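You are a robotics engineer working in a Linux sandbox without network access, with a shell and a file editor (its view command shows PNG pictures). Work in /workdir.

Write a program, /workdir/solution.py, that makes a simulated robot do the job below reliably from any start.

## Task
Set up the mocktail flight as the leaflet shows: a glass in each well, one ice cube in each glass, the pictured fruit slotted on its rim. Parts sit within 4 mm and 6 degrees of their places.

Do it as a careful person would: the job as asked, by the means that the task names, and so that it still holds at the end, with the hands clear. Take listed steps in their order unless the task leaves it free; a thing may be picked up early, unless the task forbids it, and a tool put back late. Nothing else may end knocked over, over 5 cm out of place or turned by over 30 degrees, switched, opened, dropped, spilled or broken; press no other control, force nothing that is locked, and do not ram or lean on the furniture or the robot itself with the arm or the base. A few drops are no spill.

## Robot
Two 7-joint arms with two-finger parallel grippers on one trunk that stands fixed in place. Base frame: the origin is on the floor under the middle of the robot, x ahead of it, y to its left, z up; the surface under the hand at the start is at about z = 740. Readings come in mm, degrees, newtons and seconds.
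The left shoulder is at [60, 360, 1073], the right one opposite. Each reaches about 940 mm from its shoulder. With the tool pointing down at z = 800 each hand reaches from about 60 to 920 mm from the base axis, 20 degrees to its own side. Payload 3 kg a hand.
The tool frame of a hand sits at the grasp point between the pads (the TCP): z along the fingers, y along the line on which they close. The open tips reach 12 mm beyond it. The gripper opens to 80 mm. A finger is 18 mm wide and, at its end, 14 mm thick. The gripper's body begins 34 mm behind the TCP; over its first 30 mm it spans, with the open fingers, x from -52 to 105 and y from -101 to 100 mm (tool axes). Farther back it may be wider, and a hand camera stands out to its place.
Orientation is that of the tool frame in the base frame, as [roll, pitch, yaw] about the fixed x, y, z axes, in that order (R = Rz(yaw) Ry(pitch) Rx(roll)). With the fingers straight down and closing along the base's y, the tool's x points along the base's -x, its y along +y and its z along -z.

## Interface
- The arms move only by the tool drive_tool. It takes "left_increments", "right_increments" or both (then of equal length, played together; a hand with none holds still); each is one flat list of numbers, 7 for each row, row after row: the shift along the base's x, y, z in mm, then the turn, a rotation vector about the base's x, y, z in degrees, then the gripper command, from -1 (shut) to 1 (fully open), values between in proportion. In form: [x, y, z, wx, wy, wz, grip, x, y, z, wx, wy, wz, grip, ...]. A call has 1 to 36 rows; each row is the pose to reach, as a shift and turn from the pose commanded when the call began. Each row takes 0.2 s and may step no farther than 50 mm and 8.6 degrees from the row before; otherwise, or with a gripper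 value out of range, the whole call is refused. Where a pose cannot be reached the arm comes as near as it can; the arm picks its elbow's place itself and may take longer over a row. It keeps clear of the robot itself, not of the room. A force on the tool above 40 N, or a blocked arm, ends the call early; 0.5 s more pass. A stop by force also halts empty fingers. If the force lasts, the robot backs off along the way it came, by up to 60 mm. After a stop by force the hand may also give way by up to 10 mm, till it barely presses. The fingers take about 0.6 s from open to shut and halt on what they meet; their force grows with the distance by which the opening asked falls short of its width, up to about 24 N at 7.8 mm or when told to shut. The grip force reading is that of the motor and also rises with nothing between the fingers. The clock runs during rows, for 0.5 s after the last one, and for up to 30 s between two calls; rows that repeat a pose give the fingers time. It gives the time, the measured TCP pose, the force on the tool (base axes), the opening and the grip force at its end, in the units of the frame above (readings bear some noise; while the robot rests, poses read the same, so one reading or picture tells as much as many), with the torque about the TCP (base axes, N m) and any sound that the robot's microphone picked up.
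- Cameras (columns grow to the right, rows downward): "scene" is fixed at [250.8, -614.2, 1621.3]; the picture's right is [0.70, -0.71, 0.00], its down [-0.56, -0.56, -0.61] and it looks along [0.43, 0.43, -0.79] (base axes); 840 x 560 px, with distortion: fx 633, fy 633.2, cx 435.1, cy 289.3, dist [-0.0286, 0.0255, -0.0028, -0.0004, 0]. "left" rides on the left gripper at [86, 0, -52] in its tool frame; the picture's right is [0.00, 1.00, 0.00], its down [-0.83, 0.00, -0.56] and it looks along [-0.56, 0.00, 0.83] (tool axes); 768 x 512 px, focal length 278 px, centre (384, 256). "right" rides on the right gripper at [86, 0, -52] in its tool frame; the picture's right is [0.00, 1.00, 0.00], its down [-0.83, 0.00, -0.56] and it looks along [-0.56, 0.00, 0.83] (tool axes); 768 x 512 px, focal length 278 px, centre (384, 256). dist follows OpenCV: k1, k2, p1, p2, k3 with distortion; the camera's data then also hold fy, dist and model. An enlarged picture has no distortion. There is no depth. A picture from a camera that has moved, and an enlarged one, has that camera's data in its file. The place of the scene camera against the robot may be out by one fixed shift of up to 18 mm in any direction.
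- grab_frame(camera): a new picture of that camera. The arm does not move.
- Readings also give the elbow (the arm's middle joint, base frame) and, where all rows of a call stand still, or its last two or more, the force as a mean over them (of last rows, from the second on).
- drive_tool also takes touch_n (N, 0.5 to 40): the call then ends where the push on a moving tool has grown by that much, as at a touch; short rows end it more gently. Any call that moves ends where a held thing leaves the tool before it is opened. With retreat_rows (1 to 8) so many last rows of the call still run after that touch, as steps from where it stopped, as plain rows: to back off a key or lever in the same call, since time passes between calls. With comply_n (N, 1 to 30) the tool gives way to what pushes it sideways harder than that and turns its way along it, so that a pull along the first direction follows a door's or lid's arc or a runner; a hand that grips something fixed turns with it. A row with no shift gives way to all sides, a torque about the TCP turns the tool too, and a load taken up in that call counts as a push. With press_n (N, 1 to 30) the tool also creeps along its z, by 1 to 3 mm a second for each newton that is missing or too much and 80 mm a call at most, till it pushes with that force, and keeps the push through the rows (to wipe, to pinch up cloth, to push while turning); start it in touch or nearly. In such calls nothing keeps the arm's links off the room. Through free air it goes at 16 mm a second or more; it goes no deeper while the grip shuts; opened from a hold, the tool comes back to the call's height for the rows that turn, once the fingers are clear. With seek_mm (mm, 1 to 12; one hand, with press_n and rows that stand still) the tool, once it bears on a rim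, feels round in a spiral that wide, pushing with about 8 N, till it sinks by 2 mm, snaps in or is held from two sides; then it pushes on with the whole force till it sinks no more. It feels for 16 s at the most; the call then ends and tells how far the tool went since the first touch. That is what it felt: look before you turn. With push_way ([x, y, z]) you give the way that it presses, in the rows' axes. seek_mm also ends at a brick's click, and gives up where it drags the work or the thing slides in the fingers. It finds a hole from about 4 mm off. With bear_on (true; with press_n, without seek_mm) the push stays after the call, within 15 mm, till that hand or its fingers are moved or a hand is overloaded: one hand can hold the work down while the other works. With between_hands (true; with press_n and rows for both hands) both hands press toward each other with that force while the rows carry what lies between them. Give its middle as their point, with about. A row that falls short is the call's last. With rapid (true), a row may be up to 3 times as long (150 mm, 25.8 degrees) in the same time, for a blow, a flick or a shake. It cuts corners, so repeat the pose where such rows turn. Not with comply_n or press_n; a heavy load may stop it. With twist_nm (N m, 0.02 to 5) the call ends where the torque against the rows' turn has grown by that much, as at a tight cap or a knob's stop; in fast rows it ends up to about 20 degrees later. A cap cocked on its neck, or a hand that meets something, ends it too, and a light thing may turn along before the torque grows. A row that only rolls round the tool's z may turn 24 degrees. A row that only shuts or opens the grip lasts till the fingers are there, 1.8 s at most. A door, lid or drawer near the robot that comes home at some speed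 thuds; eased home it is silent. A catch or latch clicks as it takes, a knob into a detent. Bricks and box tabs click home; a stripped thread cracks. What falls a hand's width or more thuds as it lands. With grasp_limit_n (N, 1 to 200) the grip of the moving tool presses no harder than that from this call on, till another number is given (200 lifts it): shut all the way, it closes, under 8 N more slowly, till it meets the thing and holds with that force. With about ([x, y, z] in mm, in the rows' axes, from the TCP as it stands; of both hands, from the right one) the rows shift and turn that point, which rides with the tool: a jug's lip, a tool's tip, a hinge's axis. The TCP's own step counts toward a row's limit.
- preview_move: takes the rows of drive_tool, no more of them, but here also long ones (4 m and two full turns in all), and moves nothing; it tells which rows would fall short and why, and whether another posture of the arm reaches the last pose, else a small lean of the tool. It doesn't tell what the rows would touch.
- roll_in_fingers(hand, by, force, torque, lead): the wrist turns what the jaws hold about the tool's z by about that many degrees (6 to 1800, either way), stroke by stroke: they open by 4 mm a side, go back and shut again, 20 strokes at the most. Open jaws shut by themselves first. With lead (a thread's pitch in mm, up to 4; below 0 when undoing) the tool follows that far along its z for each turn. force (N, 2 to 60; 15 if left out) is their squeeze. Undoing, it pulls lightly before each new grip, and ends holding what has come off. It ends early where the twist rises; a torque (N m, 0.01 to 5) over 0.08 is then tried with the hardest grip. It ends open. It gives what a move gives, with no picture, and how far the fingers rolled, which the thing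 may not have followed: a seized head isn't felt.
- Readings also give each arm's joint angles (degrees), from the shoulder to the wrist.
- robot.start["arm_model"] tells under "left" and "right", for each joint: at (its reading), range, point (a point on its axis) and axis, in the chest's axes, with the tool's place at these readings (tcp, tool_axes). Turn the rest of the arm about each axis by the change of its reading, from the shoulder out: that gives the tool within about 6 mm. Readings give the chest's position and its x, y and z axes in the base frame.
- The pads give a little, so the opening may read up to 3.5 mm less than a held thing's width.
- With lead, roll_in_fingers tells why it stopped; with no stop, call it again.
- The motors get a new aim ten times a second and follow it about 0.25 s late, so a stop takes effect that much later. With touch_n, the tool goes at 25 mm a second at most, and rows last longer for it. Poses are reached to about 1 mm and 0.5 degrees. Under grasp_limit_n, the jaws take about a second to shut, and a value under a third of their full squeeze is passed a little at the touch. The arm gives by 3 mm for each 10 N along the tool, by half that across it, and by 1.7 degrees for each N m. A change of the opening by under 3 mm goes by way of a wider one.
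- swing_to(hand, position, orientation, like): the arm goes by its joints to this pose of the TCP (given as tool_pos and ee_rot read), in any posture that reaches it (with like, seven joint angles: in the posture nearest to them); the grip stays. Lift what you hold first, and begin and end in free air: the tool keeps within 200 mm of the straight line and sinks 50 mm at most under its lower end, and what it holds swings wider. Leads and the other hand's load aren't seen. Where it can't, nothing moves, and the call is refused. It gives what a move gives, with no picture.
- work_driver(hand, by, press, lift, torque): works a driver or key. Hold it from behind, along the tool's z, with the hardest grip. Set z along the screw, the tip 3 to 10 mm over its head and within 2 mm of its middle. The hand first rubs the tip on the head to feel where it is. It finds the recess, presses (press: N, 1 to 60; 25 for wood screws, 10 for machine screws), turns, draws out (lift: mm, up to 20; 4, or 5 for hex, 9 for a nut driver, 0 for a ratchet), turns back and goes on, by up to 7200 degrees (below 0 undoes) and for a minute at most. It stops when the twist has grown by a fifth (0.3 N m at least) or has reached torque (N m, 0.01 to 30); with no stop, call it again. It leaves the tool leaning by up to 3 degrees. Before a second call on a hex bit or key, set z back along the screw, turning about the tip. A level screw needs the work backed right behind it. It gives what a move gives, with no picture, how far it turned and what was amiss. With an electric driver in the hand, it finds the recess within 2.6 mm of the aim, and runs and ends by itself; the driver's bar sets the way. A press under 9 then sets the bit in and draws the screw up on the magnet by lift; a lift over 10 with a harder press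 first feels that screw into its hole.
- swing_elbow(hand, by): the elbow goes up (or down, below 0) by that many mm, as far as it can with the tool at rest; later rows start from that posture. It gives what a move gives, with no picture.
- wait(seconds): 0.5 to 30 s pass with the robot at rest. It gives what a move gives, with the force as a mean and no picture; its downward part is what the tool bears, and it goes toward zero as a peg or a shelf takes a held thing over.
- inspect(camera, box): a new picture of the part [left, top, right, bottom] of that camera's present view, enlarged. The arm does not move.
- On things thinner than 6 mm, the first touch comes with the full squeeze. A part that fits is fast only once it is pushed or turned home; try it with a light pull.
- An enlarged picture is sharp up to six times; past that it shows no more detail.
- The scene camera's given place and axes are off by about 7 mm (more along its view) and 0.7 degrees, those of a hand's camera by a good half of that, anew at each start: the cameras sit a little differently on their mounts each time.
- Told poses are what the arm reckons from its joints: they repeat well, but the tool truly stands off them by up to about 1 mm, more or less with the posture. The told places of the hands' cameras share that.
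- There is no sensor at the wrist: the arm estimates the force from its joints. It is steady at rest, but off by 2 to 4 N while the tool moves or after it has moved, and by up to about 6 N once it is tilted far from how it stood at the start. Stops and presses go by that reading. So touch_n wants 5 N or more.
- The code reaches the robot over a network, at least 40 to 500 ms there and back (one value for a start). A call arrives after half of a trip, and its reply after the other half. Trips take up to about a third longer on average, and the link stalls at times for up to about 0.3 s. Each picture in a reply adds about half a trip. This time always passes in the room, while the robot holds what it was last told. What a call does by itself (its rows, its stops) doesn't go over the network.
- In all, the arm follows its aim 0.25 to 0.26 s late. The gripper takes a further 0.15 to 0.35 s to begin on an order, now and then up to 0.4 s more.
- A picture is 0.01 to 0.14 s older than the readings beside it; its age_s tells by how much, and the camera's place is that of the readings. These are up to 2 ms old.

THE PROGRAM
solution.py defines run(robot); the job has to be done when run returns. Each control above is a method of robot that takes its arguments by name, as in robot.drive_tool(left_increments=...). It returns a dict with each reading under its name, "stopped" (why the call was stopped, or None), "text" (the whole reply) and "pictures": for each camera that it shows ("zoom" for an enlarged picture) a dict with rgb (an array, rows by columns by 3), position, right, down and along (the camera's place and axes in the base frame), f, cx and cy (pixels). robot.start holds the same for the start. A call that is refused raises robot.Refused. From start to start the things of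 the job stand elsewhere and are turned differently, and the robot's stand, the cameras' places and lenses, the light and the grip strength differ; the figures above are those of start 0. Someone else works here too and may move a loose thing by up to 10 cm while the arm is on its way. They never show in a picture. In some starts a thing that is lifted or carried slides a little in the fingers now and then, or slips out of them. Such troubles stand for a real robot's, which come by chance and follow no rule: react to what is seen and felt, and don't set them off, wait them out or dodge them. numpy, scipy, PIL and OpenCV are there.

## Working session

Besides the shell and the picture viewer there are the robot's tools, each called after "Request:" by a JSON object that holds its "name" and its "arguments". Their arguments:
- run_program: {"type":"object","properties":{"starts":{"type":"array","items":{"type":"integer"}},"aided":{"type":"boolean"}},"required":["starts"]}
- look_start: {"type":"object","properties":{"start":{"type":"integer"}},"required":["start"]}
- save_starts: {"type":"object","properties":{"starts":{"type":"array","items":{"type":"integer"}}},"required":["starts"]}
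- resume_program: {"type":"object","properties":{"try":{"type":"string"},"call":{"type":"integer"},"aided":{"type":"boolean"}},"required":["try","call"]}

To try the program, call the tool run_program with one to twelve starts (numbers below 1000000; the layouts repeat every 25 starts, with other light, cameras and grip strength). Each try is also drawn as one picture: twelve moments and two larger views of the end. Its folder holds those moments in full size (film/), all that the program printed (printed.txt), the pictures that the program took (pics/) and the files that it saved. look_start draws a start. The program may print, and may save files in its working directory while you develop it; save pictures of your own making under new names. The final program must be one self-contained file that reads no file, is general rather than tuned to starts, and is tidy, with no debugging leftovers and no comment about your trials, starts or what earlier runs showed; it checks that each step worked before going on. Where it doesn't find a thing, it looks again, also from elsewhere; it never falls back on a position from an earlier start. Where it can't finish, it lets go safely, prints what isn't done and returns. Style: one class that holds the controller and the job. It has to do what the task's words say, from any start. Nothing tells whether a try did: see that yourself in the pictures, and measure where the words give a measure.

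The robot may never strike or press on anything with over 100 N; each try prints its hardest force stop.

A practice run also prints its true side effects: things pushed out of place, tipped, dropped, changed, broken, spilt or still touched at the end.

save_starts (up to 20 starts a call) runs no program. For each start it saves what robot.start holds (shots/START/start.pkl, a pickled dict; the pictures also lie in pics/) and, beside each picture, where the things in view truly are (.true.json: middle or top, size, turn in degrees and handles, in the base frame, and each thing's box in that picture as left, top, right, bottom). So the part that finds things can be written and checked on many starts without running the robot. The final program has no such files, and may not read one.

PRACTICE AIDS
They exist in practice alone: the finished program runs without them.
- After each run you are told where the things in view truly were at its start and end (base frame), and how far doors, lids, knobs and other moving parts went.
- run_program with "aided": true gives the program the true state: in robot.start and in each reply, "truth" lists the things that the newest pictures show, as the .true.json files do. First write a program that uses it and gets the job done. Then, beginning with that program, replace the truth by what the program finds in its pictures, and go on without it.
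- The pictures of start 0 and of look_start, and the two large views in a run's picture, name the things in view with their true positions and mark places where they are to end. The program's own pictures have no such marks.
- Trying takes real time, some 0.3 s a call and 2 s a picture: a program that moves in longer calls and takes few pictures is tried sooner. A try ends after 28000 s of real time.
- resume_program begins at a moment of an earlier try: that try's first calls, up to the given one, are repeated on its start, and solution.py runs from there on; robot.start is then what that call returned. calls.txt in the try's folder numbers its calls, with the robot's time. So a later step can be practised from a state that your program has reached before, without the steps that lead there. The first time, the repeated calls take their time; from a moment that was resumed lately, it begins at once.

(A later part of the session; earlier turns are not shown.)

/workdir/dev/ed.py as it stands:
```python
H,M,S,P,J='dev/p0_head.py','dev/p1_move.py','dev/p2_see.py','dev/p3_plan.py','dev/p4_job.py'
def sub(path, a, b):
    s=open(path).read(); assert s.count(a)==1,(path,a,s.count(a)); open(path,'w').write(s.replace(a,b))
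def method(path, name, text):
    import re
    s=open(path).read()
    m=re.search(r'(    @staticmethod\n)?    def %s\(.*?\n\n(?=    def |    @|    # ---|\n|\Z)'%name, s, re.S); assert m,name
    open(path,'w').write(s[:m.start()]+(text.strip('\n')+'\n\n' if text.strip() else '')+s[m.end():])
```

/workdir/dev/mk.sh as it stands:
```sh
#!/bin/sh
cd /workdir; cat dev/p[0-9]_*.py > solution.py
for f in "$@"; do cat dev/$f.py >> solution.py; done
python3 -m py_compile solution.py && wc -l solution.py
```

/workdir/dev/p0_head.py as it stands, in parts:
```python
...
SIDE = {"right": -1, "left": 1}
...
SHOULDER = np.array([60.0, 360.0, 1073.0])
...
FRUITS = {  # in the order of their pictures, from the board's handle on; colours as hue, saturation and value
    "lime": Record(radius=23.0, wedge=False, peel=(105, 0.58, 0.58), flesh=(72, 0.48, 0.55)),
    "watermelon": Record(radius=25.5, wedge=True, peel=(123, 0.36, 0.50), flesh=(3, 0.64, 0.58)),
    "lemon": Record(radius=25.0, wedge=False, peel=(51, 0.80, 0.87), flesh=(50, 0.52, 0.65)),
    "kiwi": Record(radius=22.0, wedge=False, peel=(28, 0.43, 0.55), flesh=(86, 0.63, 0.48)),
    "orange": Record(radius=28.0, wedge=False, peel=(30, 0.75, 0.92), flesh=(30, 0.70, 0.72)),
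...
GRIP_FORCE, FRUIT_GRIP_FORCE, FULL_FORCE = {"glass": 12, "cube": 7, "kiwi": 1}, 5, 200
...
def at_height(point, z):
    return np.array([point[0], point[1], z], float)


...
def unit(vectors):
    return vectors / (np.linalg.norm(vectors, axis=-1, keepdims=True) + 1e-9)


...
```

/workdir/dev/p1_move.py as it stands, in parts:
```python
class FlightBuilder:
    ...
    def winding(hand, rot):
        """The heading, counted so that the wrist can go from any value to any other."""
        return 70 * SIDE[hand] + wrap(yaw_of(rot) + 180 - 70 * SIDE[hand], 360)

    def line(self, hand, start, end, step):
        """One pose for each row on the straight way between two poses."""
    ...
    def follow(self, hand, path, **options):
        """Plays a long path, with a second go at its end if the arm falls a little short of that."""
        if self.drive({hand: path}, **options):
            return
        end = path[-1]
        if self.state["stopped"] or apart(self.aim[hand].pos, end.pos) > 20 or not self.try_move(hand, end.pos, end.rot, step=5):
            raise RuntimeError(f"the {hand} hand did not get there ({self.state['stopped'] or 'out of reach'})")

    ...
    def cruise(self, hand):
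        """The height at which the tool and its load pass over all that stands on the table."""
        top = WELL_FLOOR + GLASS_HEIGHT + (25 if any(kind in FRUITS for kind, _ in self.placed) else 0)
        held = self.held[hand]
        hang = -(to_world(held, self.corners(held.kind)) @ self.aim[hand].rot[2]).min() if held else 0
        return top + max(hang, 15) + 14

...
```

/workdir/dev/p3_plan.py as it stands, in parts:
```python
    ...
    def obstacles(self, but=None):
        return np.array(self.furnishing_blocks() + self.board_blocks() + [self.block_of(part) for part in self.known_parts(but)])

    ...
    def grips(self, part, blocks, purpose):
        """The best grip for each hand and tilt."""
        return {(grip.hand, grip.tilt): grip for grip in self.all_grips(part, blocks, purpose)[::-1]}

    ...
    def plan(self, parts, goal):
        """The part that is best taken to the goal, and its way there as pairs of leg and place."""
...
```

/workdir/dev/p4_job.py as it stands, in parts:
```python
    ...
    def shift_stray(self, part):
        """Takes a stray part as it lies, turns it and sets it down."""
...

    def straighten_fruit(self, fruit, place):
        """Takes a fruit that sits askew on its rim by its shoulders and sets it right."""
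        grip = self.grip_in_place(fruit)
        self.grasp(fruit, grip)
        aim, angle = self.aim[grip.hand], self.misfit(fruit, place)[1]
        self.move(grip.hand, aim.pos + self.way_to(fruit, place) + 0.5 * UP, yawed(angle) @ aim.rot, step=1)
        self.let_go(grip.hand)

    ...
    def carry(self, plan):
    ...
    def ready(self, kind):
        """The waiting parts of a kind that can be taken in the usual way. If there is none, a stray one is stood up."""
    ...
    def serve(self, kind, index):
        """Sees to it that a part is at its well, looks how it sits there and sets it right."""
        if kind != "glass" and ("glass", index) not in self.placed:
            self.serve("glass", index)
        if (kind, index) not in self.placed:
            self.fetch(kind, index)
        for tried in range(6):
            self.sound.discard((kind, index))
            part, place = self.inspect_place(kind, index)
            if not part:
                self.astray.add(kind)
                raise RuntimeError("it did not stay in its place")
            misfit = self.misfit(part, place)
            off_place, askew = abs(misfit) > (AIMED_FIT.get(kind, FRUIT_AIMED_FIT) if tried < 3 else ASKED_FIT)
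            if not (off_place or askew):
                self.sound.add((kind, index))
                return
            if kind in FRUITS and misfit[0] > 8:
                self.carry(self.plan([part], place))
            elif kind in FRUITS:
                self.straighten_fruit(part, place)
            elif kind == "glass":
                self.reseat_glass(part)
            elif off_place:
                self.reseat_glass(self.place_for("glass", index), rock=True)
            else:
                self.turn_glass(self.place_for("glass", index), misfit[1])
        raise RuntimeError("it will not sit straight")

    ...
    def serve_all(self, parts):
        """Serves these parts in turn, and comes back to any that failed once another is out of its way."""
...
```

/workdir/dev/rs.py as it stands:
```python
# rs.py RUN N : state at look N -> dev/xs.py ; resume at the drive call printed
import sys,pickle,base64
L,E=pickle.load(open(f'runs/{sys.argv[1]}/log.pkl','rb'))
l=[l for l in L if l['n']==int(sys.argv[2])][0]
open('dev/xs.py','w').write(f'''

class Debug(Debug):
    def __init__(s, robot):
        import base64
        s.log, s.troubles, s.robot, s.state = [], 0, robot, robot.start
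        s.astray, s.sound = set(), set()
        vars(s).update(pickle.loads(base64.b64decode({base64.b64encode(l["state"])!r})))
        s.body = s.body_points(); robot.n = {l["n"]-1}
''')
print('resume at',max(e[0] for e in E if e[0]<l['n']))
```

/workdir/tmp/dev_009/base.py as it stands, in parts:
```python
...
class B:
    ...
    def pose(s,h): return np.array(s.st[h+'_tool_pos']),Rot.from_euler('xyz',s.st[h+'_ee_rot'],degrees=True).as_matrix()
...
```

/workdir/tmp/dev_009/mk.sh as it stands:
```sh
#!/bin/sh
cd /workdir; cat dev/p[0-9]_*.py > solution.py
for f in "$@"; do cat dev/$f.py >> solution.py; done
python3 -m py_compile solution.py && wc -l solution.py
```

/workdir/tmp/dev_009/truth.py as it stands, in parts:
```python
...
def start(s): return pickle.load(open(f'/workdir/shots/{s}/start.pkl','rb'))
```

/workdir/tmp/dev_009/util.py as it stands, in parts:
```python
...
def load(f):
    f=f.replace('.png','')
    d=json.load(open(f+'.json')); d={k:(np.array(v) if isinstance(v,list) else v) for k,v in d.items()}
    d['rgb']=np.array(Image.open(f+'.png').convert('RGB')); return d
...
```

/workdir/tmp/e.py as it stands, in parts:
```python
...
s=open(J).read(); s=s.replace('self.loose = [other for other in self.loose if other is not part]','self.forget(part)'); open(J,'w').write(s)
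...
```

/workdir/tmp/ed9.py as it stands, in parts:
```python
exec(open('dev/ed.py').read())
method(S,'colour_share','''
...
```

View /workdir/tmp/a.png

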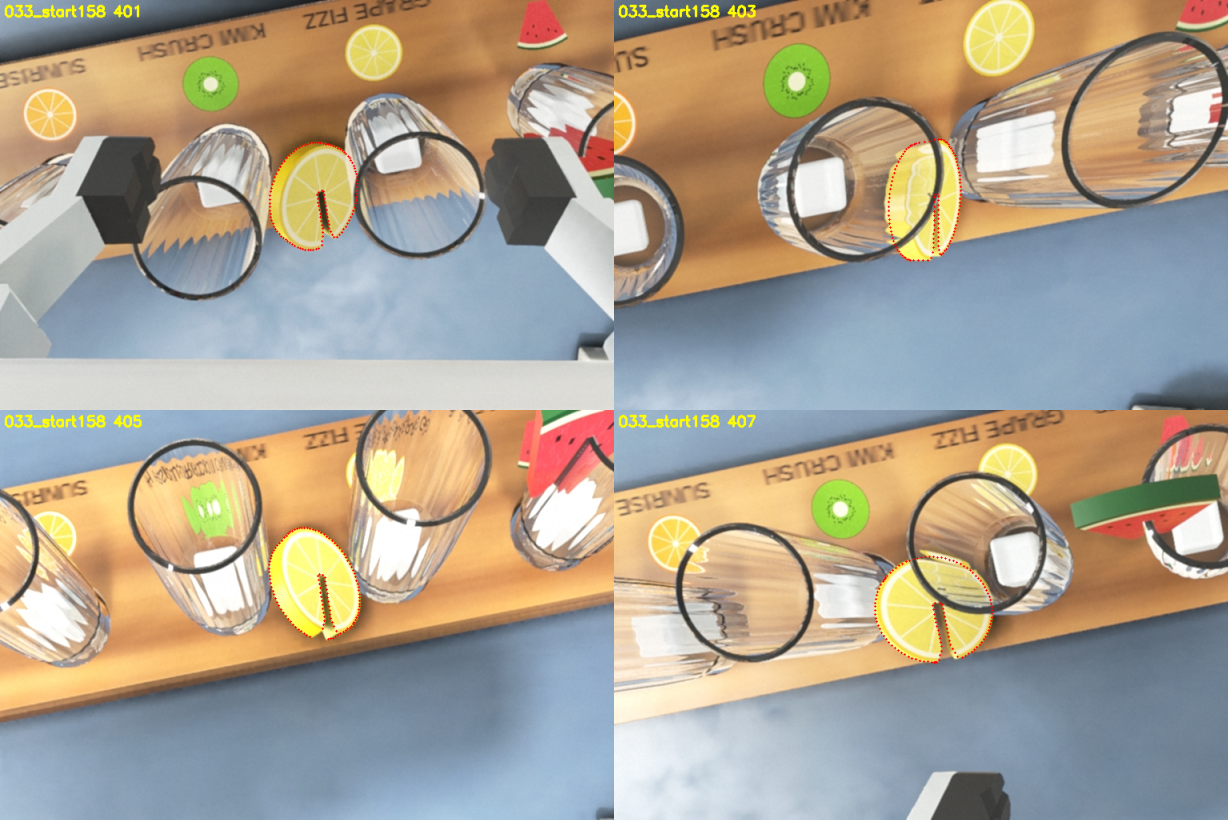

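```bash
cd /workdir && for d in runs/02[2-8]_* runs/033_*; do if [ -s $d/printed.txt ]; then n=$(wc -l < $d/printed.txt); if [ $n -gt 1 ]; then echo "== $d: $(cat $d/printed.txt | cut -c1-90 | uniq | head -4 | tr '\n' '|') >> $(tail -1 $d/printed.txt | cut -c1-60)"; fi; fi; done; cat dev/x3.py | head -70
```

```text
== runs/022_start76: glass for well 6: the glass is not where it was|The flight is set up.| >> The flight is set up.
== runs/022_start78: cube for well 1: the cube slipped out of the fingers|cube for well 5: the cube is not where it was|cube for well 6: the cube is not where it was|The flight is set up.| >> The flight is set up.
== runs/022_start79: glass for well 3: the glass is not where it was|cube for well 3: the cube is not where it was|cube for well 2: the cube is not where it was|The flight is set up.| >> The flight is set up.
== runs/022_start80: cube for well 4: it lies badly in the fingers|cube for well 5: it lies badly in the fingers|Traceback (most recent call last):|  File "solution.py", line 1605, in run| >> 
== runs/022_start81: glass for well 6: the glass is not where it was|cube for well 3: the cube is not where it was|cube for well 2: the cube is not where it was|The flight is set up.| >> The flight is set up.
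== runs/022_start82: glass for well 3: the glass is not where it was|cube for well 6: the cube is not where it was|The flight is set up.| >> The flight is set up.
== runs/022_start83: cube for well 1: the cube is not where it was|Not done: cube for well 1.| >> Not done: cube for well 1.
== runs/022_start85: cube for well 4: the cube is not where it was|cube for well 5: the cube is not where it was|The flight is set up.| >> The flight is set up.
== runs/022_start86: cube for well 1: the cube slipped out of the fingers|cube for well 3: the cube slipped out of the fingers|cube for well 5: the cube is not where it was|cube for well 6: the cube is not where it was| >> 
== runs/022_start88: kiwi for well 4: the fingers missed the kiwi|kiwi for well 4: the kiwi slipped out of the fingers|kiwi for well 4: the fingers missed the kiwi|Not done: kiwi for well 4.| >> Not done: kiwi for well 4.
== runs/022_start89: kiwi for well 4: the kiwi slipped out of the fingers|The flight is set up.| >> The flight is set up.
== runs/023_start88: 56.0>56.0/0.0(1.1s) 50.0>50.1/0.0(5.1s) 49.0>49.0/0.1(1.8s) 49.0>49.0/0.1(1.1s)|43.0>43.6/2.1(9.2s) 43.0>43.6/2.0(1.5s) 52.0>51.5/0.0(1.7s)|42.0>56.9/0.0(10.8s) 42.0>40.6/1.9(1.0sS) 52.0>51.7/0.1(1.3s)|41.0>41.3/1.6(6.1s) 41.0>41.3/2.3(1.5s) 52.0>52.4/0.1(1.5s)| >> 41.0>41.9/0.1(5.1s) 41.0>41.9/0.1(1.5s) 52.0>51.9/0.0(1.4s)
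== runs/024_start57: 41.5 40.6/1.8>42.3/1.5 41.6/1.6>41.6/1.1 40.6/2.8>41.6/1.9 42.0/1.5>42.0/2.0 41.6/1.6S>41.|40.5 41.3/2.0>41.3/1.9 40.6/0.7>40.6/1.3S 40.2/0.0S>40.9/2.2 40.6/1.5>40.6/2.6 40.9/2.1>40|39.5 36.8/20.4>39.5/1.6 33.9/10.7>39.9/2.1 40.2/3.2>39.9/1.9 38.1/2.4>39.9/1.5 38.1/2.3>43|38.5 38.5/1.7S>38.5/1.6 38.8/2.1>39.2/1.3 38.1/1.9S>38.1/1.7 38.8/1.6>38.8/1.4 53.5/0.0S>3| >> 42.5 42.7/0.0>42.7/0.0 42.7/0.0>42.7/0.0
== runs/024_start88: 41.5 40.7/1.6>41.3/0.7 40.3/0.8>41.6/1.6 40.0/1.0>41.9/0.1 41.9/1.9>41.9/1.3 40.3/1.8>41.9|40.5 39.3/2.0S>41.0/0.0 40.8/2.1>41.0/2.1 39.8/2.4>41.1/1.0 40.8/1.8>40.8/2.1 40.8/2.3>40.|39.5 40.7/4.4>39.6/1.7 38.7/1.7>53.6/0.1 40.0/2.8>39.6/2.0 40.0/2.7>39.6/1.9 38.7/2.5>40.3|38.5 36.8/2.6S>39.3/3.0 37.2/1.6S>37.3/3.9 38.5/0.1S>38.7/1.7 37.4/2.1>38.9/1.9 37.4/1.1>3| >> 42.5 42.4/0.1>42.4/0.0 42.4/0.1>42.4/0.0
== runs/025_start57: 1.0 43.4/1.0>43.0/0.9 42.7/1.5>42.7/1.5 43.4/1.1>43.4/2.2 43.4/1.5>43.4/1.7 43.8/1.5>43.8/|1.5 40.9/2.0>40.9/2.1 38.8/0.8>38.8/1.3 39.2/2.8>39.2/1.6 38.5/1.2>38.5/1.1 38.5/1.5>38.5/|2.0 38.5/1.6>33.9/0.4 38.5/2.4>38.5/2.7 35.3/4.1>35.3/3.7 39.2/2.2>38.8/1.7 36.4/4.1>33.2/|43.0/0.1| >> 43.0/0.1
== runs/025_start88: 1.0 43.6/1.3>43.6/1.1 36.1/4.7>35.9/3.3 41.6/1.9>41.6/2.1 40.0/1.0>39.9/1.3 40.0/1.6>40.0/|1.5 41.1/1.4>41.1/1.7 40.8/2.1>40.7/1.9 41.6/2.7>41.6/1.9 41.6/1.7>41.9/1.9 39.5/1.5>39.5/|2.0 42.2/2.0>42.2/1.7 41.3/1.8>41.3/2.1 39.4/7.3>36.4/3.5 41.9/1.6>41.9/2.3 36.8/2.8>36.8/|42.6/0.1| >> 42.6/0.1
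== runs/026_start85: 29 4 1.8 3 | -90:F5 25 90:F5 25 0:F1 23 180:F2 25 -45:F3 24 135:F4 26 [ 650. -429.  750.] |29 4 3.5 3 | -90:F8 25 90:F9 25 0:F8 24 180:F9 25 -45:F10 24 135:F10 26 [ 648. -428.  750.|29 0 1.8 3 | -90:F6 25 90:F3 24 0:F4 25 180:F3 26 -45:F4 24 135:F3 26 [ 645. -427.  750.] |29 10 1.8 3 | -90:F4 25 90:F6 25 0:F4 25 180:F4 26 -45:F5 25 135:F5 26 [ 642. -427.  750.]| >> 29 4 1.8 1.2 | -90:F4 25 90:F4 24 0:F6 24 180:F4 25 -45:F4 2
== runs/027_start100: glass for well 3: the glass slipped out of the fingers|glass for well 6: none is to be seen|cube for well 4: the cube is not where it was|Traceback (most recent call last):| >> 
== runs/027_start103: glass for well 6: the glass is not where it was|The flight is set up.| >> The flight is set up.
== runs/027_start104: glass for well 1: the glass is not where it was|cube for well 3: the cube slipped out of the fingers|The flight is set up.| >> The flight is set up.
== runs/027_start106: cube for well 5: the cube slipped out of the fingers|The flight is set up.| >> The flight is set up.
== runs/027_start109: cube for well 3: the cube is not where it was|The flight is set up.| >> The flight is set up.
== runs/027_start112: glass for well 5: the glass is not where it was|The flight is set up.| >> The flight is set up.
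== runs/027_start83: glass for well 4: the glass slipped out of the fingers|cube for well 3: the fingers missed the cube|kiwi for well 4: the kiwi slipped out of the fingers|kiwi for well 4: none is to be seen| >> 
== runs/027_start86: cube for well 6: the cube slipped out of the fingers|The flight is set up.| >> The flight is set up.
== runs/028_start15: glass for well 4: the glass is not where it was|The flight is set up.| >> The flight is set up.
== runs/028_start16: glass for well 2: the glass slipped out of the fingers|glass for well 1: none is to be seen|Not done: glass for well 1, cube for well 1, lime for well 1.| >> Not done: glass for well 1, cube for well 1, lime for well 1
== runs/028_start17: glass for well 2: the glass slipped out of the fingers|The flight is set up.| >> The flight is set up.
== runs/028_start19: board: no hand has room and reach for it|glass for well 6: no hand has room and reach for it|Traceback (most recent call last):|  File "solution.py", line 1626, in run| >> 
== runs/028_start21: cube for well 6: the left hand did not get there (out of reach)|cube for well 5: the left hand did not get there (out of reach)|Traceback (most recent call last):|  File "solution.py", line 1626, in run| >> 
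== runs/028_start22: glass for well 5: the glass slipped out of the fingers|glass for well 3: the glass slipped out of the fingers|glass for well 2: the glass slipped out of the fingers|The flight is set up.| >> The flight is set up.
== runs/028_start23: glass for well 5: it does not go down into its place|The flight is set up.| >> The flight is set up.
== runs/028_start24: cube for well 1: the cube slipped out of the fingers|The flight is set up.| >> The flight is set up.
== runs/033_start151: glass for well 6: the glass is not where it was|glass for well 4: the glass slipped out of the fingers|The flight is set up.| >> The flight is set up.
== runs/033_start153: cube for well 4: the cube slipped out of the fingers|The flight is set up.| >> The flight is set up.
== runs/033_start154: glass for well 4: the glass is not where it was|The flight is set up.| >> The flight is set up.
== runs/033_start155: cube for well 5: it does not go down into its place|The flight is set up.| >> The flight is set up.
== runs/033_start156: glass for well 2: the glass is not where it was|The flight is set up.| >> The flight is set up.
== runs/033_start158: lemon for well 3: the lemon slipped out of the fingers|lemon for well 3: the fingers missed the lemon|lemon for well 3: no hand has room and reach for it|lemon for well 3: the fingers missed the lemon| >> 
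== runs/033_start160: cube for well 5: the left hand did not get there (stopped in row 4 (left hand): the force |The flight is set up.| >> The flight is set up.
== runs/033_start161: kiwi for well 4: the kiwi slipped out of the fingers|kiwi for well 4: the kiwi is not where it was|kiwi for well 4: the fingers missed the kiwi|kiwi for well 4: no hand has room and reach for it| >> 


class Debug(Debug):
    CAP = 30
    dropping = False

    def convey(s, hand, pos, rot):
        if not s.dropping: return super().convey(hand, pos, rot)
        s.dropping = False; kind = s.held[hand].kind
        path = s.low_path(hand, Record(pos=pos, rot=rot))
        path = path[:max(2, int(len(path) * s.rng.uniform(0.15, 0.85)))]
        s.drive({hand: path}); aim = s.aim[hand]
        a = s.rng.uniform(0, 360); size = 32 if kind == "glass" else s.rng.choice([0, 14, 14])
        s.try_move(hand, aim.pos + 15 * UP, turn(yawed(a)[:, 0] * size) @ aim.rot)
        s.robot.say(f"{s.robot.n} DROP {kind} at {s.aim[hand].pos.round()} {size}")
        s.held[hand] = None; s.set_opening(hand, 70, rows=4); s.astray.add(kind)
        raise RuntimeError("dropped")

    def fetch(s, kind, index):
        s.dropping = (kind, index) in s.todo; s.todo.discard((kind, index))
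        return super().fetch(kind, index)

    def build(s):
        s.get_ready(); s.rng = np.random.default_rng(int(s.board.pos[0] * 100))
        s.bring_board_in_reach(); order = s.order_of("glass")
        s.todo = {order[2], order[4]} | {(k, i) for i, k in enumerate(FRUITS)}
        for step in ("glass", *LEAFLET_STEPS[2:]):
            for kind, index in s.order_of(step):
                if kind == "glass" or ("glass", index) in s.placed:
                    s.attempt(f"{kind} {index + 1}", s.serve, kind, index)
        print("missing", [(k, i) for i, f in enumerate(FRUITS) for k in ("glass", f) if (k, i) not in s.sound])
```

```bash
cd /workdir && cat > tmp/ed10.py <<'EOF'
exec(open('dev/ed.py').read())
sub(J,'''                self.carry(self.plan([part], place))
''','''                self.reseat_fruit(part, place)
''')
sub(J,'''    def straighten_fruit(self''','''    def reseat_fruit(self, fruit, place):
        """Takes a fruit from elsewhere on its rim to its place, by way of the rack if it can't be gripped as usual."""
        if not self.grips(fruit, self.obstacles(but=fruit), "pick"):
            self.placed.discard((fruit.kind, fruit.well))
            self.astray.add(fruit.kind)
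            self.shift_stray(fruit)
            fruit = self.ready(fruit.kind)[0]
        self.carry(self.plan([fruit], place))

    def straighten_fruit(self''')
EOF
python3 tmp/ed10.py; grep -n -i "kiwi" runs/033_start161/dbg.txt | head -20 | cut -c1-260; python3 - <<'EOF'
import pickle
L,E=pickle.load(open('runs/033_start161/log.pkl','rb'))
for n,h,kw,o in E:
    if 478<=n<=512: print(n,h,kw,o['time_s'],o[h+'_tool_pos'],o[h+'_contact_force'],o[h+'_grip_width'],o[h+'_grip_force'],(o['stopped'] or '')[:60])
EOF
```

```text
374:491 t1031 PICK_UP kiwi [ 583. -251.  788.] right h9 t29 rise5 c1.3
375:  493 spot kiwi q0.98 s1.00 [ 582.2 -250.8  787.1] y9.4 l0.0 moved[-0.7 -0.1 -0.9]
377:  500 load_shown kiwi q0.97 s0.72 [ 874.4 -111.1  867.5] y8.2 l0.6 moved[0.6 0.1 0.2]
378:  500 load_shown kiwi q0.97 s0.74 [ 874.3 -111.1  867.3] y8.2 l0.4 moved[0.5 0.1 0. ]
383:** kiwi for well 4: the kiwi slipped out of the fingers
385:531 STRAY note_strays kiwi 10 q0.73 [ 885.7 -104.2  823.6] lean1 foot-45 nz0.00
388:  534 inspect_place kiwi q0.73 s1.00 [ 872.3 -109.   829.2] y12.9 l0.0 moved[-1.2  1.8  1.4]
392:540 STRAY examine kiwi 3
393:** kiwi for well 4: the kiwi is not where it was
395:564 STRAY note_strays kiwi 10 q0.55 [897.6 -97.6 777.1] lean24 foot118 nz0.13
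398:  567 inspect_place kiwi q0.80 s1.00 [ 872.2 -108.9  827.5] y13.0 l0.0 moved[-1.3  1.9  0.2]
402:573 STRAY examine kiwi 3 q0.61 [ 853.9 -201.4  833.7] lean131 foot79 nz-0.01
404:** kiwi for well 4: the fingers missed the kiwi
406:604 STRAY note_strays kiwi 10 q0.73 [ 886.  -104.5  823.4] lean1 foot139 nz-0.00
409:  607 inspect_place kiwi q0.77 s1.00 [ 872.2 -108.8  828.5] y13.6 l0.0 moved[-1.3  1.8  1.1]
413:613 STRAY examine kiwi 3 q0.55 [897.9   4.9 817.7] lean145 foot-83 nz0.41
414:** kiwi for well 4: no hand has room and reach for it
416:637 STRAY note_strays kiwi 10 q0.58 [ 916.1 -172.3  758.9] lean9 foot161 nz-0.02
419:  640 inspect_place kiwi q0.75 s1.00 [ 872.3 -109.1  828.5] y13.2 l0.0 moved[-1.3  1.8  0.7]
423:646 STRAY examine kiwi 3 q0.56 [ 820.  -298.2  766.7] lean113 foot-70 nz0.43
478 right {'touch_n': 9} 1004.9 [567.7, -166.5, 792.1] [-0.8, 0.3, 0.8] 62.2 0.1 
479 right {'grasp_limit_n': 5} 1008.8 [567.7, -166.6, 792.3] [-0.5, -0.6, 0.6] 48.6 3.4 
480 right {} 1010.7 [567.6, -166.9, 828.9] [0.4, 0.1, -0.3] 48.6 2.9 
481 right {} 1016.1 [860.6, -23.9, 871.3] [0.5, 0.5, 1.4] 48.6 4.0 
483 right {} 1018.6 [862.4, -23.8, 856.7] [0.0, 0.7, 0.2] 48.6 3.9 
484 right {} 1020.0 [862.2, -23.1, 854.2] [0.0, 0.8, 1.3] 48.6 3.9 
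485 right {} 1021.5 [862.3, -23.5, 851.9] [0.6, 0.6, 0.2] 48.6 4.3 
486 right {} 1022.8 [861.8, -23.1, 849.3] [-0.1, -0.5, 1.3] 48.6 4.2 
487 right {'touch_n': 6} 1024.2 [862.1, -23.6, 846.0] [-1.0, 0.4, -0.5] 48.6 3.9 
488 right {} 1026.1 [862.1, -23.6, 846.1] [-0.4, 0.5, -0.3] 58.6 0.0 
489 right {} 1028.0 [862.6, -23.9, 881.3] [0.2, 0.4, 0.6] 58.6 0.0 
490 right {'grasp_limit_n': 200} 1030.7 [819.4, -30.4, 886.8] [-0.2, -0.2, 0.2] 79.5 0.1 
492 right {'grasp_limit_n': 200} 1035.4 [583.3, -250.5, 880.6] [1.1, 0.1, 0.1] 69.6 0.0 
494 right {} 1037.5 [583.2, -250.4, 880.7] [1.2, 0.0, 0.2] 55.7 0.0 
495 right {} 1039.7 [582.7, -251.3, 826.5] [0.0, -0.7, 0.2] 55.7 0.0 
496 right {'touch_n': 9} 1042.0 [581.6, -251.0, 792.0] [-0.3, 0.4, 1.5] 55.7 0.0 
497 right {'grasp_limit_n': 1} 1045.7 [581.5, -251.0, 792.2] [0.4, 0.3, 1.9] 42.7 1.6 
498 right {} 1047.6 [582.5, -251.2, 828.2] [0.2, -0.2, 0.5] 42.9 2.1 
499 right {} 1053.5 [873.1, -111.3, 872.4] [0.7, 1.0, 0.9] 42.9 2.3 
501 right {} 1055.9 [872.2, -111.4, 855.5] [-0.3, 0.2, 0.9] 42.9 2.1 
502 right {} 1057.6 [872.7, -112.5, 852.0] [-0.4, 0.9, 1.1] 42.9 2.1 
503 right {} 1059.1 [872.2, -111.5, 849.7] [0.3, -0.6, 0.8] 42.6 0.1 
504 right {} 1061.1 [872.3, -111.6, 848.1] [-0.1, 0.8, 1.3] 40.5 6.0 
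505 right {'touch_n': 6} 1062.7 [872.5, -112.1, 844.1] [-0.1, 1.2, 1.9] 19.8 0.8 stopped in row 2 (right hand): the held thing left the tool;
506 right {} 1065.2 [872.3, -112.0, 844.3] [0.1, 0.2, 1.3] 0.0 5.3 
508 right {} 1067.9 [872.2, -111.9, 844.3] [0.4, -0.1, 0.8] 8.0 0.1 
509 right {} 1070.4 [872.2, -112.3, 939.7] [1.2, 0.7, 0.4] 8.0 0.0 
510 left {} 1071.5 [680.0, 513.3, 969.9] [-0.6, -0.8, -2.3] 80.0 0.0 
511 right {'grasp_limit_n': 200} 1074.7 [756.8, -395.9, 970.0] [1.7, 0.8, 0.5] 6.1 0.1 
```

```bash
cd /workdir && python3 dev/rs.py 033_start161 507; cat > dev/x4.py <<'EOF'


class Debug(Debug):
    def build(s):
        s.troubled = True
        s.serve_all([(k, list(FRUITS).index(k)) for k in ("kiwi",)])
        print(sorted(s.sound))
EOF
sh dev/mk.sh dbg xs x4; sed -n 503,510p runs/033_start161/calls.txt | cut -c1-150
```

```text
resume at 506
2157 solution.py
503 1059.1 s drive_tool
504 1061.1 s drive_tool
505 1062.7 s drive_tool
506 1065.2 s drive_tool
507 1065.6 s grab_frame
508 1067.9 s drive_tool
509 1070.4 s drive_tool
510 1071.5 s drive_tool
```

Request:
{"name": "resume_program", "arguments": {"try": "033_start161", "call": 506}}

```text
start 161: the program ran to its end; ended at 1469 s after 135 calls; force stops 0; side effects: none; picture: runs/034_start161/film.png
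truly, at the start (base frame, mm): flight board middle [840.0, -9.0, 750.0], turned -82.0 degrees; tasting glass middle [556.0, 66.0, 777.0], turned 40.0 degrees; small ice cube middle [813.0, -369.0, 750.0], turned -104.0 degrees; lime wheel middle [640.0, -155.0, 785.0], turned -81.0 degrees; tasting glass middle [605.0, -42.0, 777.0], turned -166.0 degrees; small ice cube middle [528.0, -506.0, 750.0], turned -20.0 degrees; watermelon wedge middle [569.0, -167.0, 782.0], turned -81.0 degrees; tasting glass middle [667.0, 231.0, 777.0], turned -72.0 degrees; small ice cube middle [602.0, -413.0, 754.0], turned -100.0 degrees; lemon wheel middle [668.0, -323.0, 785.0], turned -81.0 degrees; tasting glass middle [579.0, 273.0, 777.0], turned 119.0 degrees; small ice cube middle [650.0, -452.0, 754.0], turned -72.0 degrees; kiwi slice middle [583.0, -251.0, 785.0], turned -81.0 degrees; tasting glass middle [669.0, 105.0, 777.0], turned -111.0 degrees; small ice cube middle [694.0, -595.0, 750.0], turned 159.0 degrees; orange wheel middle [597.0, -335.0, 785.0], turned -81.0 degrees
truly, at the end (base frame, mm): flight board middle [840.0, -9.0, 750.0], turned -82.0 degrees; tasting glass middle [882.0, -175.0, 789.0], turned -1.0 degrees; lime wheel middle [836.0, 151.0, 824.0], turned -82.0 degrees; tasting glass middle [870.0, -87.0, 789.0], turned -158.0 degrees; small ice cube middle [882.0, -174.0, 773.0], turned -172.0 degrees; tasting glass middle [845.0, 88.0, 789.0], turned -78.0 degrees; small ice cube middle [896.0, -261.0, 773.0], turned 8.0 degrees; lemon wheel middle [862.0, -23.0, 824.0], turned -82.0 degrees; tasting glass middle [832.0, 175.0, 789.0], turned 87.0 degrees; small ice cube middle [872.0, -89.0, 773.0], turned 11.0 degrees; kiwi slice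 middle [887.0, -104.0, 824.0], turned -45.0 degrees; tasting glass middle [894.0, -261.0, 789.0], turned -140.0 degrees; tasting glass middle [858.0, 1.0, 789.0], turned 27.0 degrees; small ice cube middle [858.0, 2.0, 773.0], turned 8.0 degrees; pineapple wedge middle [654.0, -239.0, 782.0], turned -81.0 degrees; mocktail flight leaflet middle [1057.0, -28.0, 873.0], turned -89.0 degrees
kiwi for well 4: the right hand did not get there (out of reach)
kiwi for well 4: the right hand did not get there (out of reach)
kiwi for well 4: the right hand did not get there (out of reach)
[('cube', 0), ('cube', 1), ('cube', 2), ('cube', 3), ('cube', 4), ('cube', 5), ('glass', 0), ('glass', 1), ('glass', 2), ('glass', 3), ('glass', 4), ('glass', 5), ('lemon', 2), ('lime', 0), ('watermelon', 1)]
```

```bash
cd /workdir && cut -c1-230 runs/034_start161/dbg.txt | head -24; python3 - <<'EOF'
import pickle,numpy as np
L,E=pickle.load(open('runs/034_start161/log.pkl','rb'))
for n,h,kw,o in E:
    if 532<=n<=541: print(n,h,kw,o['time_s'],o[h+'_tool_pos'],o[h+'_ee_rot'],np.round(o[h+'_joint angles']),(o['stopped'] or '')[:60])
s=pickle.load(open('shots/0/start.pkl','rb'))
print([j['range'] for j in s['arm_model']['right']['joints']] if 'joints' in s['arm_model']['right'] else s['arm_model']['right'])
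EOF
```

```text
531 SURVEY board[845. -46.] y-82 q0.91 glass0 cube0 fruit2 placed15 rack1 tray1 leaf1
531 STRAY note_strays kiwi 10 q0.60 [ 886.3 -104.3  823.7] lean0 foot47 nz0.00
  534 check_board board q0.86 s0.53 [845.3 -46.8 760.6] y-81.9 l0.0 moved[ 0.4 -0.6  0.6]
  534 check_board board q0.86 s0.53 [845.3 -46.8 760.6] y-81.9 l0.0 moved[ 0.4 -0.6  0.6]
  534 check_board board q0.87 s0.52 [845.3 -46.8 760.6] y-81.9 l0.0 moved[-0. -0.  0.]
  534 check_board board q0.87 s0.52 [845.3 -46.8 760.6] y-81.9 l0.0 moved[-0. -0.  0.]
  534 place_shown glass q0.99 s0.91 [869.6 -87.8 828.5] y8.1 l0.0 moved[-0.7 -0.1  0.9]
  534 SITS kiwi 3 d[13.7  6.8 -1.6] a-36.8 q0.92
  536 check_board board q0.88 s0.54 [845.2 -47.  760.3] y-81.9 l0.0 moved[-0.1 -0.1 -0.3]
  536 check_board board q0.88 s0.54 [845.2 -47.  760.3] y-81.9 l0.0 moved[-0.1 -0.1 -0.3]
  536 check_board board q0.89 s0.53 [845.2 -47.  760.3] y-81.9 l0.0 moved[-0.  0. -0.]
  536 check_board board q0.89 s0.53 [845.2 -47.  760.3] y-81.9 l0.0 moved[-0.  0. -0.]
  536 place_shown glass q0.99 s0.91 [869.5 -88.  828. ] y8.1 l0.0 moved[-0.7 -0.2  0.7]
  536 SITS kiwi 3 d[13.8  6.7 -1.3] a-36.7 q0.95
536 STRAY move right h-135 t-30 r0 z843 w44 c6.6 -> [ 568. -167.  788.] h10 t-30 lean0 cost6.6
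** kiwi for well 4: the right hand did not get there (out of reach)
561 SURVEY board[845. -47.] y-82 q0.87 glass0 cube0 fruit2 placed15 rack1 tray1 leaf1
561 STRAY note_strays kiwi 10
583 SURVEY board[845. -47.] y-82 q0.87 glass0 cube0 fruit2 placed15 rack1 tray1 leaf1
583 STRAY note_strays kiwi 20
  586 check_board board q0.87 s0.54 [845.3 -47.  760.6] y-81.9 l0.0 moved[ 0.5 -0.4  0.6]
  586 check_board board q0.87 s0.54 [845.3 -47.  760.6] y-81.9 l0.0 moved[ 0.5 -0.4  0.6]
  586 check_board board q0.86 s0.53 [845.3 -47.  760.6] y-81.9 l0.0 moved[ 0. -0.  0.]
  586 check_board board q0.86 s0.53 [845.3 -47.  760.6] y-81.9 l0.0 moved[ 0. -0.  0.]
532 left {'grasp_limit_n': 200} 1141.5 [679.9, 515.2, 970.2] [-179.9, -17.8, 21.5] [ -44.   18.   31.  119.  -23.   29. -156.] 
533 right {'grasp_limit_n': 200} 1146.6 [831.6, -116.0, 887.2] [-179.8, -33.9, 8.3] [  13.   48.    4.   85.  -28.   14. -149.] 
535 right {'grasp_limit_n': 200} 1149.5 [832.1, -117.0, 887.0] [-179.8, -33.9, 8.3] [  13.   48.    4.   85.  -28.   14. -149.] 
537 right {'grasp_limit_n': 200} 1154.9 [849.2, -113.2, 886.8] [179.9, -11.6, -42.3] [  20.   74.   -1.   27.   -9.   73. -116.] 
539 right {} 1157.5 [846.8, -113.3, 940.3] [-179.9, -11.7, -42.2] [  22.   68.   -8.   31.   -3.   75. -117.] 
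540 left {} 1158.6 [679.8, 515.1, 970.1] [-179.9, -17.8, 21.5] [ -44.   18.   31.  119.  -23.   29. -156.] 
541 right {'grasp_limit_n': 200} 1162.9 [772.1, -454.4, 970.2] [179.7, -33.7, -13.8] [  -3.   26.   -6.  112.   -9.    9. -164.] 
{'at': [10.42, 4.68, 5.41, 116.56, -0.66, 58.67, 16.08], 'range': [[-164.0, 164.0], [-99.0, 99.0], [-164.0, 164.0], [6.0, 174.0], [-164.0, 164.0], [-33.0, 179.0], [-209.0, 119.0]], 'point': [[60.0, -360.0, 0.0], [60.0, -360.0, 0.0], [85.4, -355.3, 314.9], [164.5, -332.9, 308.2], [521.3, -230.8, 179.8], [521.3, -230.8, 179.8], [606.1, -206.5, 72.9]], 'axis': [[0.0, 0.0, 1.0], [-0.1808, 0.9835, 0.0], [0.0803, 0.0148, 0.9967], [-0.2724, 0.9622, 0.0077], [0.8218, 0.2368, -0.5183], [-0.2782, 0.9605, -0.0022], [0.0025, -0.0016, -1.0]], 'slides': [False, False, False, False, False, False, False], 'tcp': [606.4, -206.7, -27.1], 'tool_axes': [[-1.0, -0.0012, -0.0025], [-0.0012, 1.0, -0.0016], [0.0025, -0.0016, -1.0]]}
```

```bash
cd /workdir && cat > tmp/ed10.py <<'EOF'
exec(open('dev/ed.py').read())
method(M,'travel','''
    def travel(self, hand, pos, rot):
        """Goes up clear of everything, across, and down to the pose. For a wide turn the hand draws in on the way."""
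        start, end, height = self.aim[hand], Record(pos=np.array(pos, float), rot=rot), self.cruise(hand)
        across = [Record(pos=at_height(pose.pos, max(height, pose.pos[2])), rot=pose.rot) for pose in (start, end)]
        if abs(self.winding(hand, rot) - self.winding(hand, start.rot)) > 90:
            poses = self.line(hand, *across, 20)
            middle = poses[len(poses) // 2]
            arm = at_height(middle.pos - SHOULDER * [1, SIDE[hand], 1], 0)
            across.insert(1, Record(pos=middle.pos - max(np.linalg.norm(arm) - 700, 0) * unit(arm), rot=middle.rot))
        steps = (18, *[30 if self.held[hand] else 45] * (len(across) - 1), 22)
        legs = zip([start, *across], [*across, end], steps)
        path = [pose for a, b, step in legs for pose in (*self.line(hand, a, b, step), b)]
        self.follow(hand, path, **({} if self.held[hand] else {"grasp_limit_n": FULL_FORCE}))
''')
EOF
python3 tmp/ed10.py; sh dev/mk.sh dbg xs x4
```

```text
2162 solution.py
```

Request:
{"name": "resume_program", "arguments": {"try": "033_start161", "call": 506}}

```text
start 161: the program ran to its end; ended at 1327 s after 98 calls; force stops 0; side effects: none; picture: runs/035_start161/film.png
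truly, at the start (base frame, mm): flight board middle [840.0, -9.0, 750.0], turned -82.0 degrees; tasting glass middle [556.0, 66.0, 777.0], turned 40.0 degrees; small ice cube middle [813.0, -369.0, 750.0], turned -104.0 degrees; lime wheel middle [640.0, -155.0, 785.0], turned -81.0 degrees; tasting glass middle [605.0, -42.0, 777.0], turned -166.0 degrees; small ice cube middle [528.0, -506.0, 750.0], turned -20.0 degrees; watermelon wedge middle [569.0, -167.0, 782.0], turned -81.0 degrees; tasting glass middle [667.0, 231.0, 777.0], turned -72.0 degrees; small ice cube middle [602.0, -413.0, 754.0], turned -100.0 degrees; lemon wheel middle [668.0, -323.0, 785.0], turned -81.0 degrees; tasting glass middle [579.0, 273.0, 777.0], turned 119.0 degrees; small ice cube middle [650.0, -452.0, 754.0], turned -72.0 degrees; kiwi slice middle [583.0, -251.0, 785.0], turned -81.0 degrees; tasting glass middle [669.0, 105.0, 777.0], turned -111.0 degrees; small ice cube middle [694.0, -595.0, 750.0], turned 159.0 degrees; orange wheel middle [597.0, -335.0, 785.0], turned -81.0 degrees
truly, at the end (base frame, mm): flight board middle [840.0, -9.0, 750.0], turned -82.0 degrees; tasting glass middle [882.0, -175.0, 789.0], turned -1.0 degrees; lime wheel middle [836.0, 151.0, 824.0], turned -82.0 degrees; tasting glass middle [870.0, -87.0, 789.0], turned -158.0 degrees; small ice cube middle [882.0, -174.0, 773.0], turned -172.0 degrees; watermelon wedge middle [848.0, 65.0, 821.0], turned -81.0 degrees; tasting glass middle [845.0, 88.0, 789.0], turned -78.0 degrees; lemon wheel middle [862.0, -23.0, 824.0], turned -82.0 degrees; tasting glass middle [832.0, 175.0, 789.0], turned 87.0 degrees; small ice cube middle [872.0, -89.0, 773.0], turned 11.0 degrees; kiwi slice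 middle [874.0, -111.0, 824.0], turned 99.0 degrees; tasting glass middle [894.0, -261.0, 789.0], turned -140.0 degrees; tasting glass middle [858.0, 1.0, 789.0], turned 27.0 degrees; small ice cube middle [858.0, 2.0, 773.0], turned 8.0 degrees; mocktail flight leaflet middle [1057.0, -28.0, 873.0], turned -89.0 degrees; garnish holder middle [618.0, -245.0, 764.0], turned -81.0 degrees
kiwi for well 4: the kiwi slipped out of the fingers
[('cube', 0), ('cube', 1), ('cube', 2), ('cube', 3), ('cube', 4), ('cube', 5), ('glass', 0), ('glass', 1), ('glass', 2), ('glass', 3), ('glass', 4), ('glass', 5), ('kiwi', 3), ('lemon', 2), ('lime', 0), ('watermelon', 1)]
```

```bash
cd /workdir && grep -v check_board runs/035_start161/dbg.txt | cut -c1-230 | head -44; python3 - <<'EOF'
import pickle,numpy as np
L,E=pickle.load(open('runs/035_start161/log.pkl','rb'))
for n,h,kw,o in E:
    if 537<=n<=556: print(n,h,kw,o['time_s'],o[h+'_tool_pos'],o[h+'_ee_rot'],o[h+'_grip_width'],o[h+'_grip_force'],(o['stopped'] or '')[:60])
EOF
```

```text
531 SURVEY board[845. -47.] y-82 q0.88 glass0 cube0 fruit2 placed15 rack1 tray1 leaf1
531 STRAY note_strays kiwi 10 q0.62 [ 885.2 -104.3  824.2] lean1 foot-46 nz-0.00
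  534 place_shown glass q0.99 s0.90 [869.5 -87.7 828.1] y8.1 l0.0 moved[-0.7 -0.1  0.6]
  534 SITS kiwi 3 d[12.9  6.7 -1.2] a-36.8 q0.97
  536 place_shown glass q0.99 s0.90 [869.6 -88.  827.9] y8.1 l0.0 moved[-0.7 -0.2  0.6]
  536 SITS kiwi 3 d[12.9  6.8 -1.2] a-36.7 q0.95
536 STRAY move right h-135 t-30 r0 z843 w44 c6.5 -> [ 568. -166.  788.] h9 t-30 lean0 cost6.5
  !546 right [567.6, -165.6, 815.6] w36.8 stopped in row 6 (right hand): the held thing left the tool; the commanded pose is now the measured one []
** kiwi for well 4: the kiwi slipped out of the fingers
572 SURVEY board[845. -46.] y-82 q0.85 glass0 cube0 fruit3 placed15 rack1 tray1 leaf1
  575 place_shown glass q1.00 s1.00 [869.7 -87.8 828. ] y8.1 l0.0 moved[-0.7 -0.1  0.6]
583 STRAY examine kiwi 4 q0.77 [ 566.9 -166.4  784.4] lean0 foot-154 nz-0.00
583 t1279 PICK_UP kiwi [ 567. -166.  787.] right h10 t29 rise5 c0.1
585 SWING right [ 680. -460. 1010.] q[  32.   14.  -42.  121.   11.   32. -178.]
  588 spot kiwi q0.99 s1.00 [ 566.5 -166.6  787. ] y9.5 l0.0 moved[-0.4 -0.2 -0.4]
  w41.8 q[  53.   37.  -37.  139.  -34.  -22. -126.]
  595 load_shown kiwi q0.98 s0.73 [ 874.2 -111.   865.4] y8.0 l2.8 moved[ 1.1  0.3 -1.2]
  595 place_shown glass q1.00 s0.50 [870.4 -88.1 828. ] y8.1 l0.0 moved[-0.4  0.2 -0.1]
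  600 let go at [ 873.  -111.7  845.4] F[1.0, 0.6, -0.4] stop False w38.2 q[   9.   63.   12.   65.  -24.   25. -156.]
  604 place_shown glass q0.99 s0.93 [869.5 -87.9 828.4] y8.1 l0.0 moved[-0.7 -0.2  0.7]
  604 SITS kiwi 3 d[ 0.7 -0.2 -2.2] a-1.2 q1.00
** [('cube', 0), ('cube', 1), ('cube', 2), ('cube', 3), ('cube', 4), ('cube', 5), ('glass', 0), ('glass', 1), ('glass', 2), ('glass', 3), ('glass', 4), ('glass', 5), ('kiwi', 3), ('lemon', 2), ('lime', 0), ('watermelon', 1)]
537 right {'grasp_limit_n': 200} 1159.1 [885.7, -105.1, 887.8] [179.8, 29.7, -135.3] 55.7 0.1 
538 right {'grasp_limit_n': 200} 1160.7 [885.6, -104.3, 888.1] [179.9, 29.7, -135.2] 55.7 0.0 
539 right {} 1162.0 [885.4, -103.9, 879.4] [-180.0, 30.2, -135.1] 55.7 0.0 
540 right {} 1163.5 [886.1, -104.6, 877.1] [-180.0, 30.2, -135.1] 55.7 0.0 
541 right {} 1164.8 [885.9, -104.6, 874.5] [-180.0, 30.2, -135.1] 55.7 0.1 
542 right {'touch_n': 7} 1167.3 [886.0, -104.9, 843.0] [-180.0, 30.2, -135.1] 55.7 0.0 
543 right {'grasp_limit_n': 1} 1170.6 [886.0, -104.8, 843.2] [-180.0, 30.2, -135.1] 40.2 1.2 
544 right {} 1172.5 [886.0, -104.0, 879.4] [179.9, 30.2, -135.2] 40.2 0.9 
545 right {} 1180.4 [568.3, -166.1, 844.2] [-179.8, 30.3, 9.6] 40.2 0.9 
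546 right {} 1182.8 [567.6, -165.6, 815.6] [-179.8, 30.4, 9.5] 36.8 0.0 stopped in row 6 (right hand): the held thing left the tool;
547 right {} 1186.0 [568.4, -165.7, 817.7] [-179.9, 30.2, 9.3] 20.2 0.7 
549 right {} 1188.6 [567.9, -165.9, 816.1] [180.0, 30.6, 9.3] 28.5 0.3 
550 right {} 1191.7 [567.5, -165.4, 939.8] [180.0, 30.5, 9.3] 28.5 0.1 
551 left {} 1192.8 [679.9, 515.3, 969.9] [-180.0, -18.1, 21.5] 5.4 0.0 
552 right {'grasp_limit_n': 200} 1198.0 [771.7, -454.7, 970.0] [-180.0, -34.1, -13.9] 6.7 0.1 
554 right {'grasp_limit_n': 200} 1201.9 [761.4, -155.1, 970.4] [179.7, -34.1, 8.4] 6.7 0.1 
556 right {'grasp_limit_n': 200} 1205.0 [650.9, -174.7, 970.2] [-180.0, -19.9, 10.2] 6.7 0.0 
```

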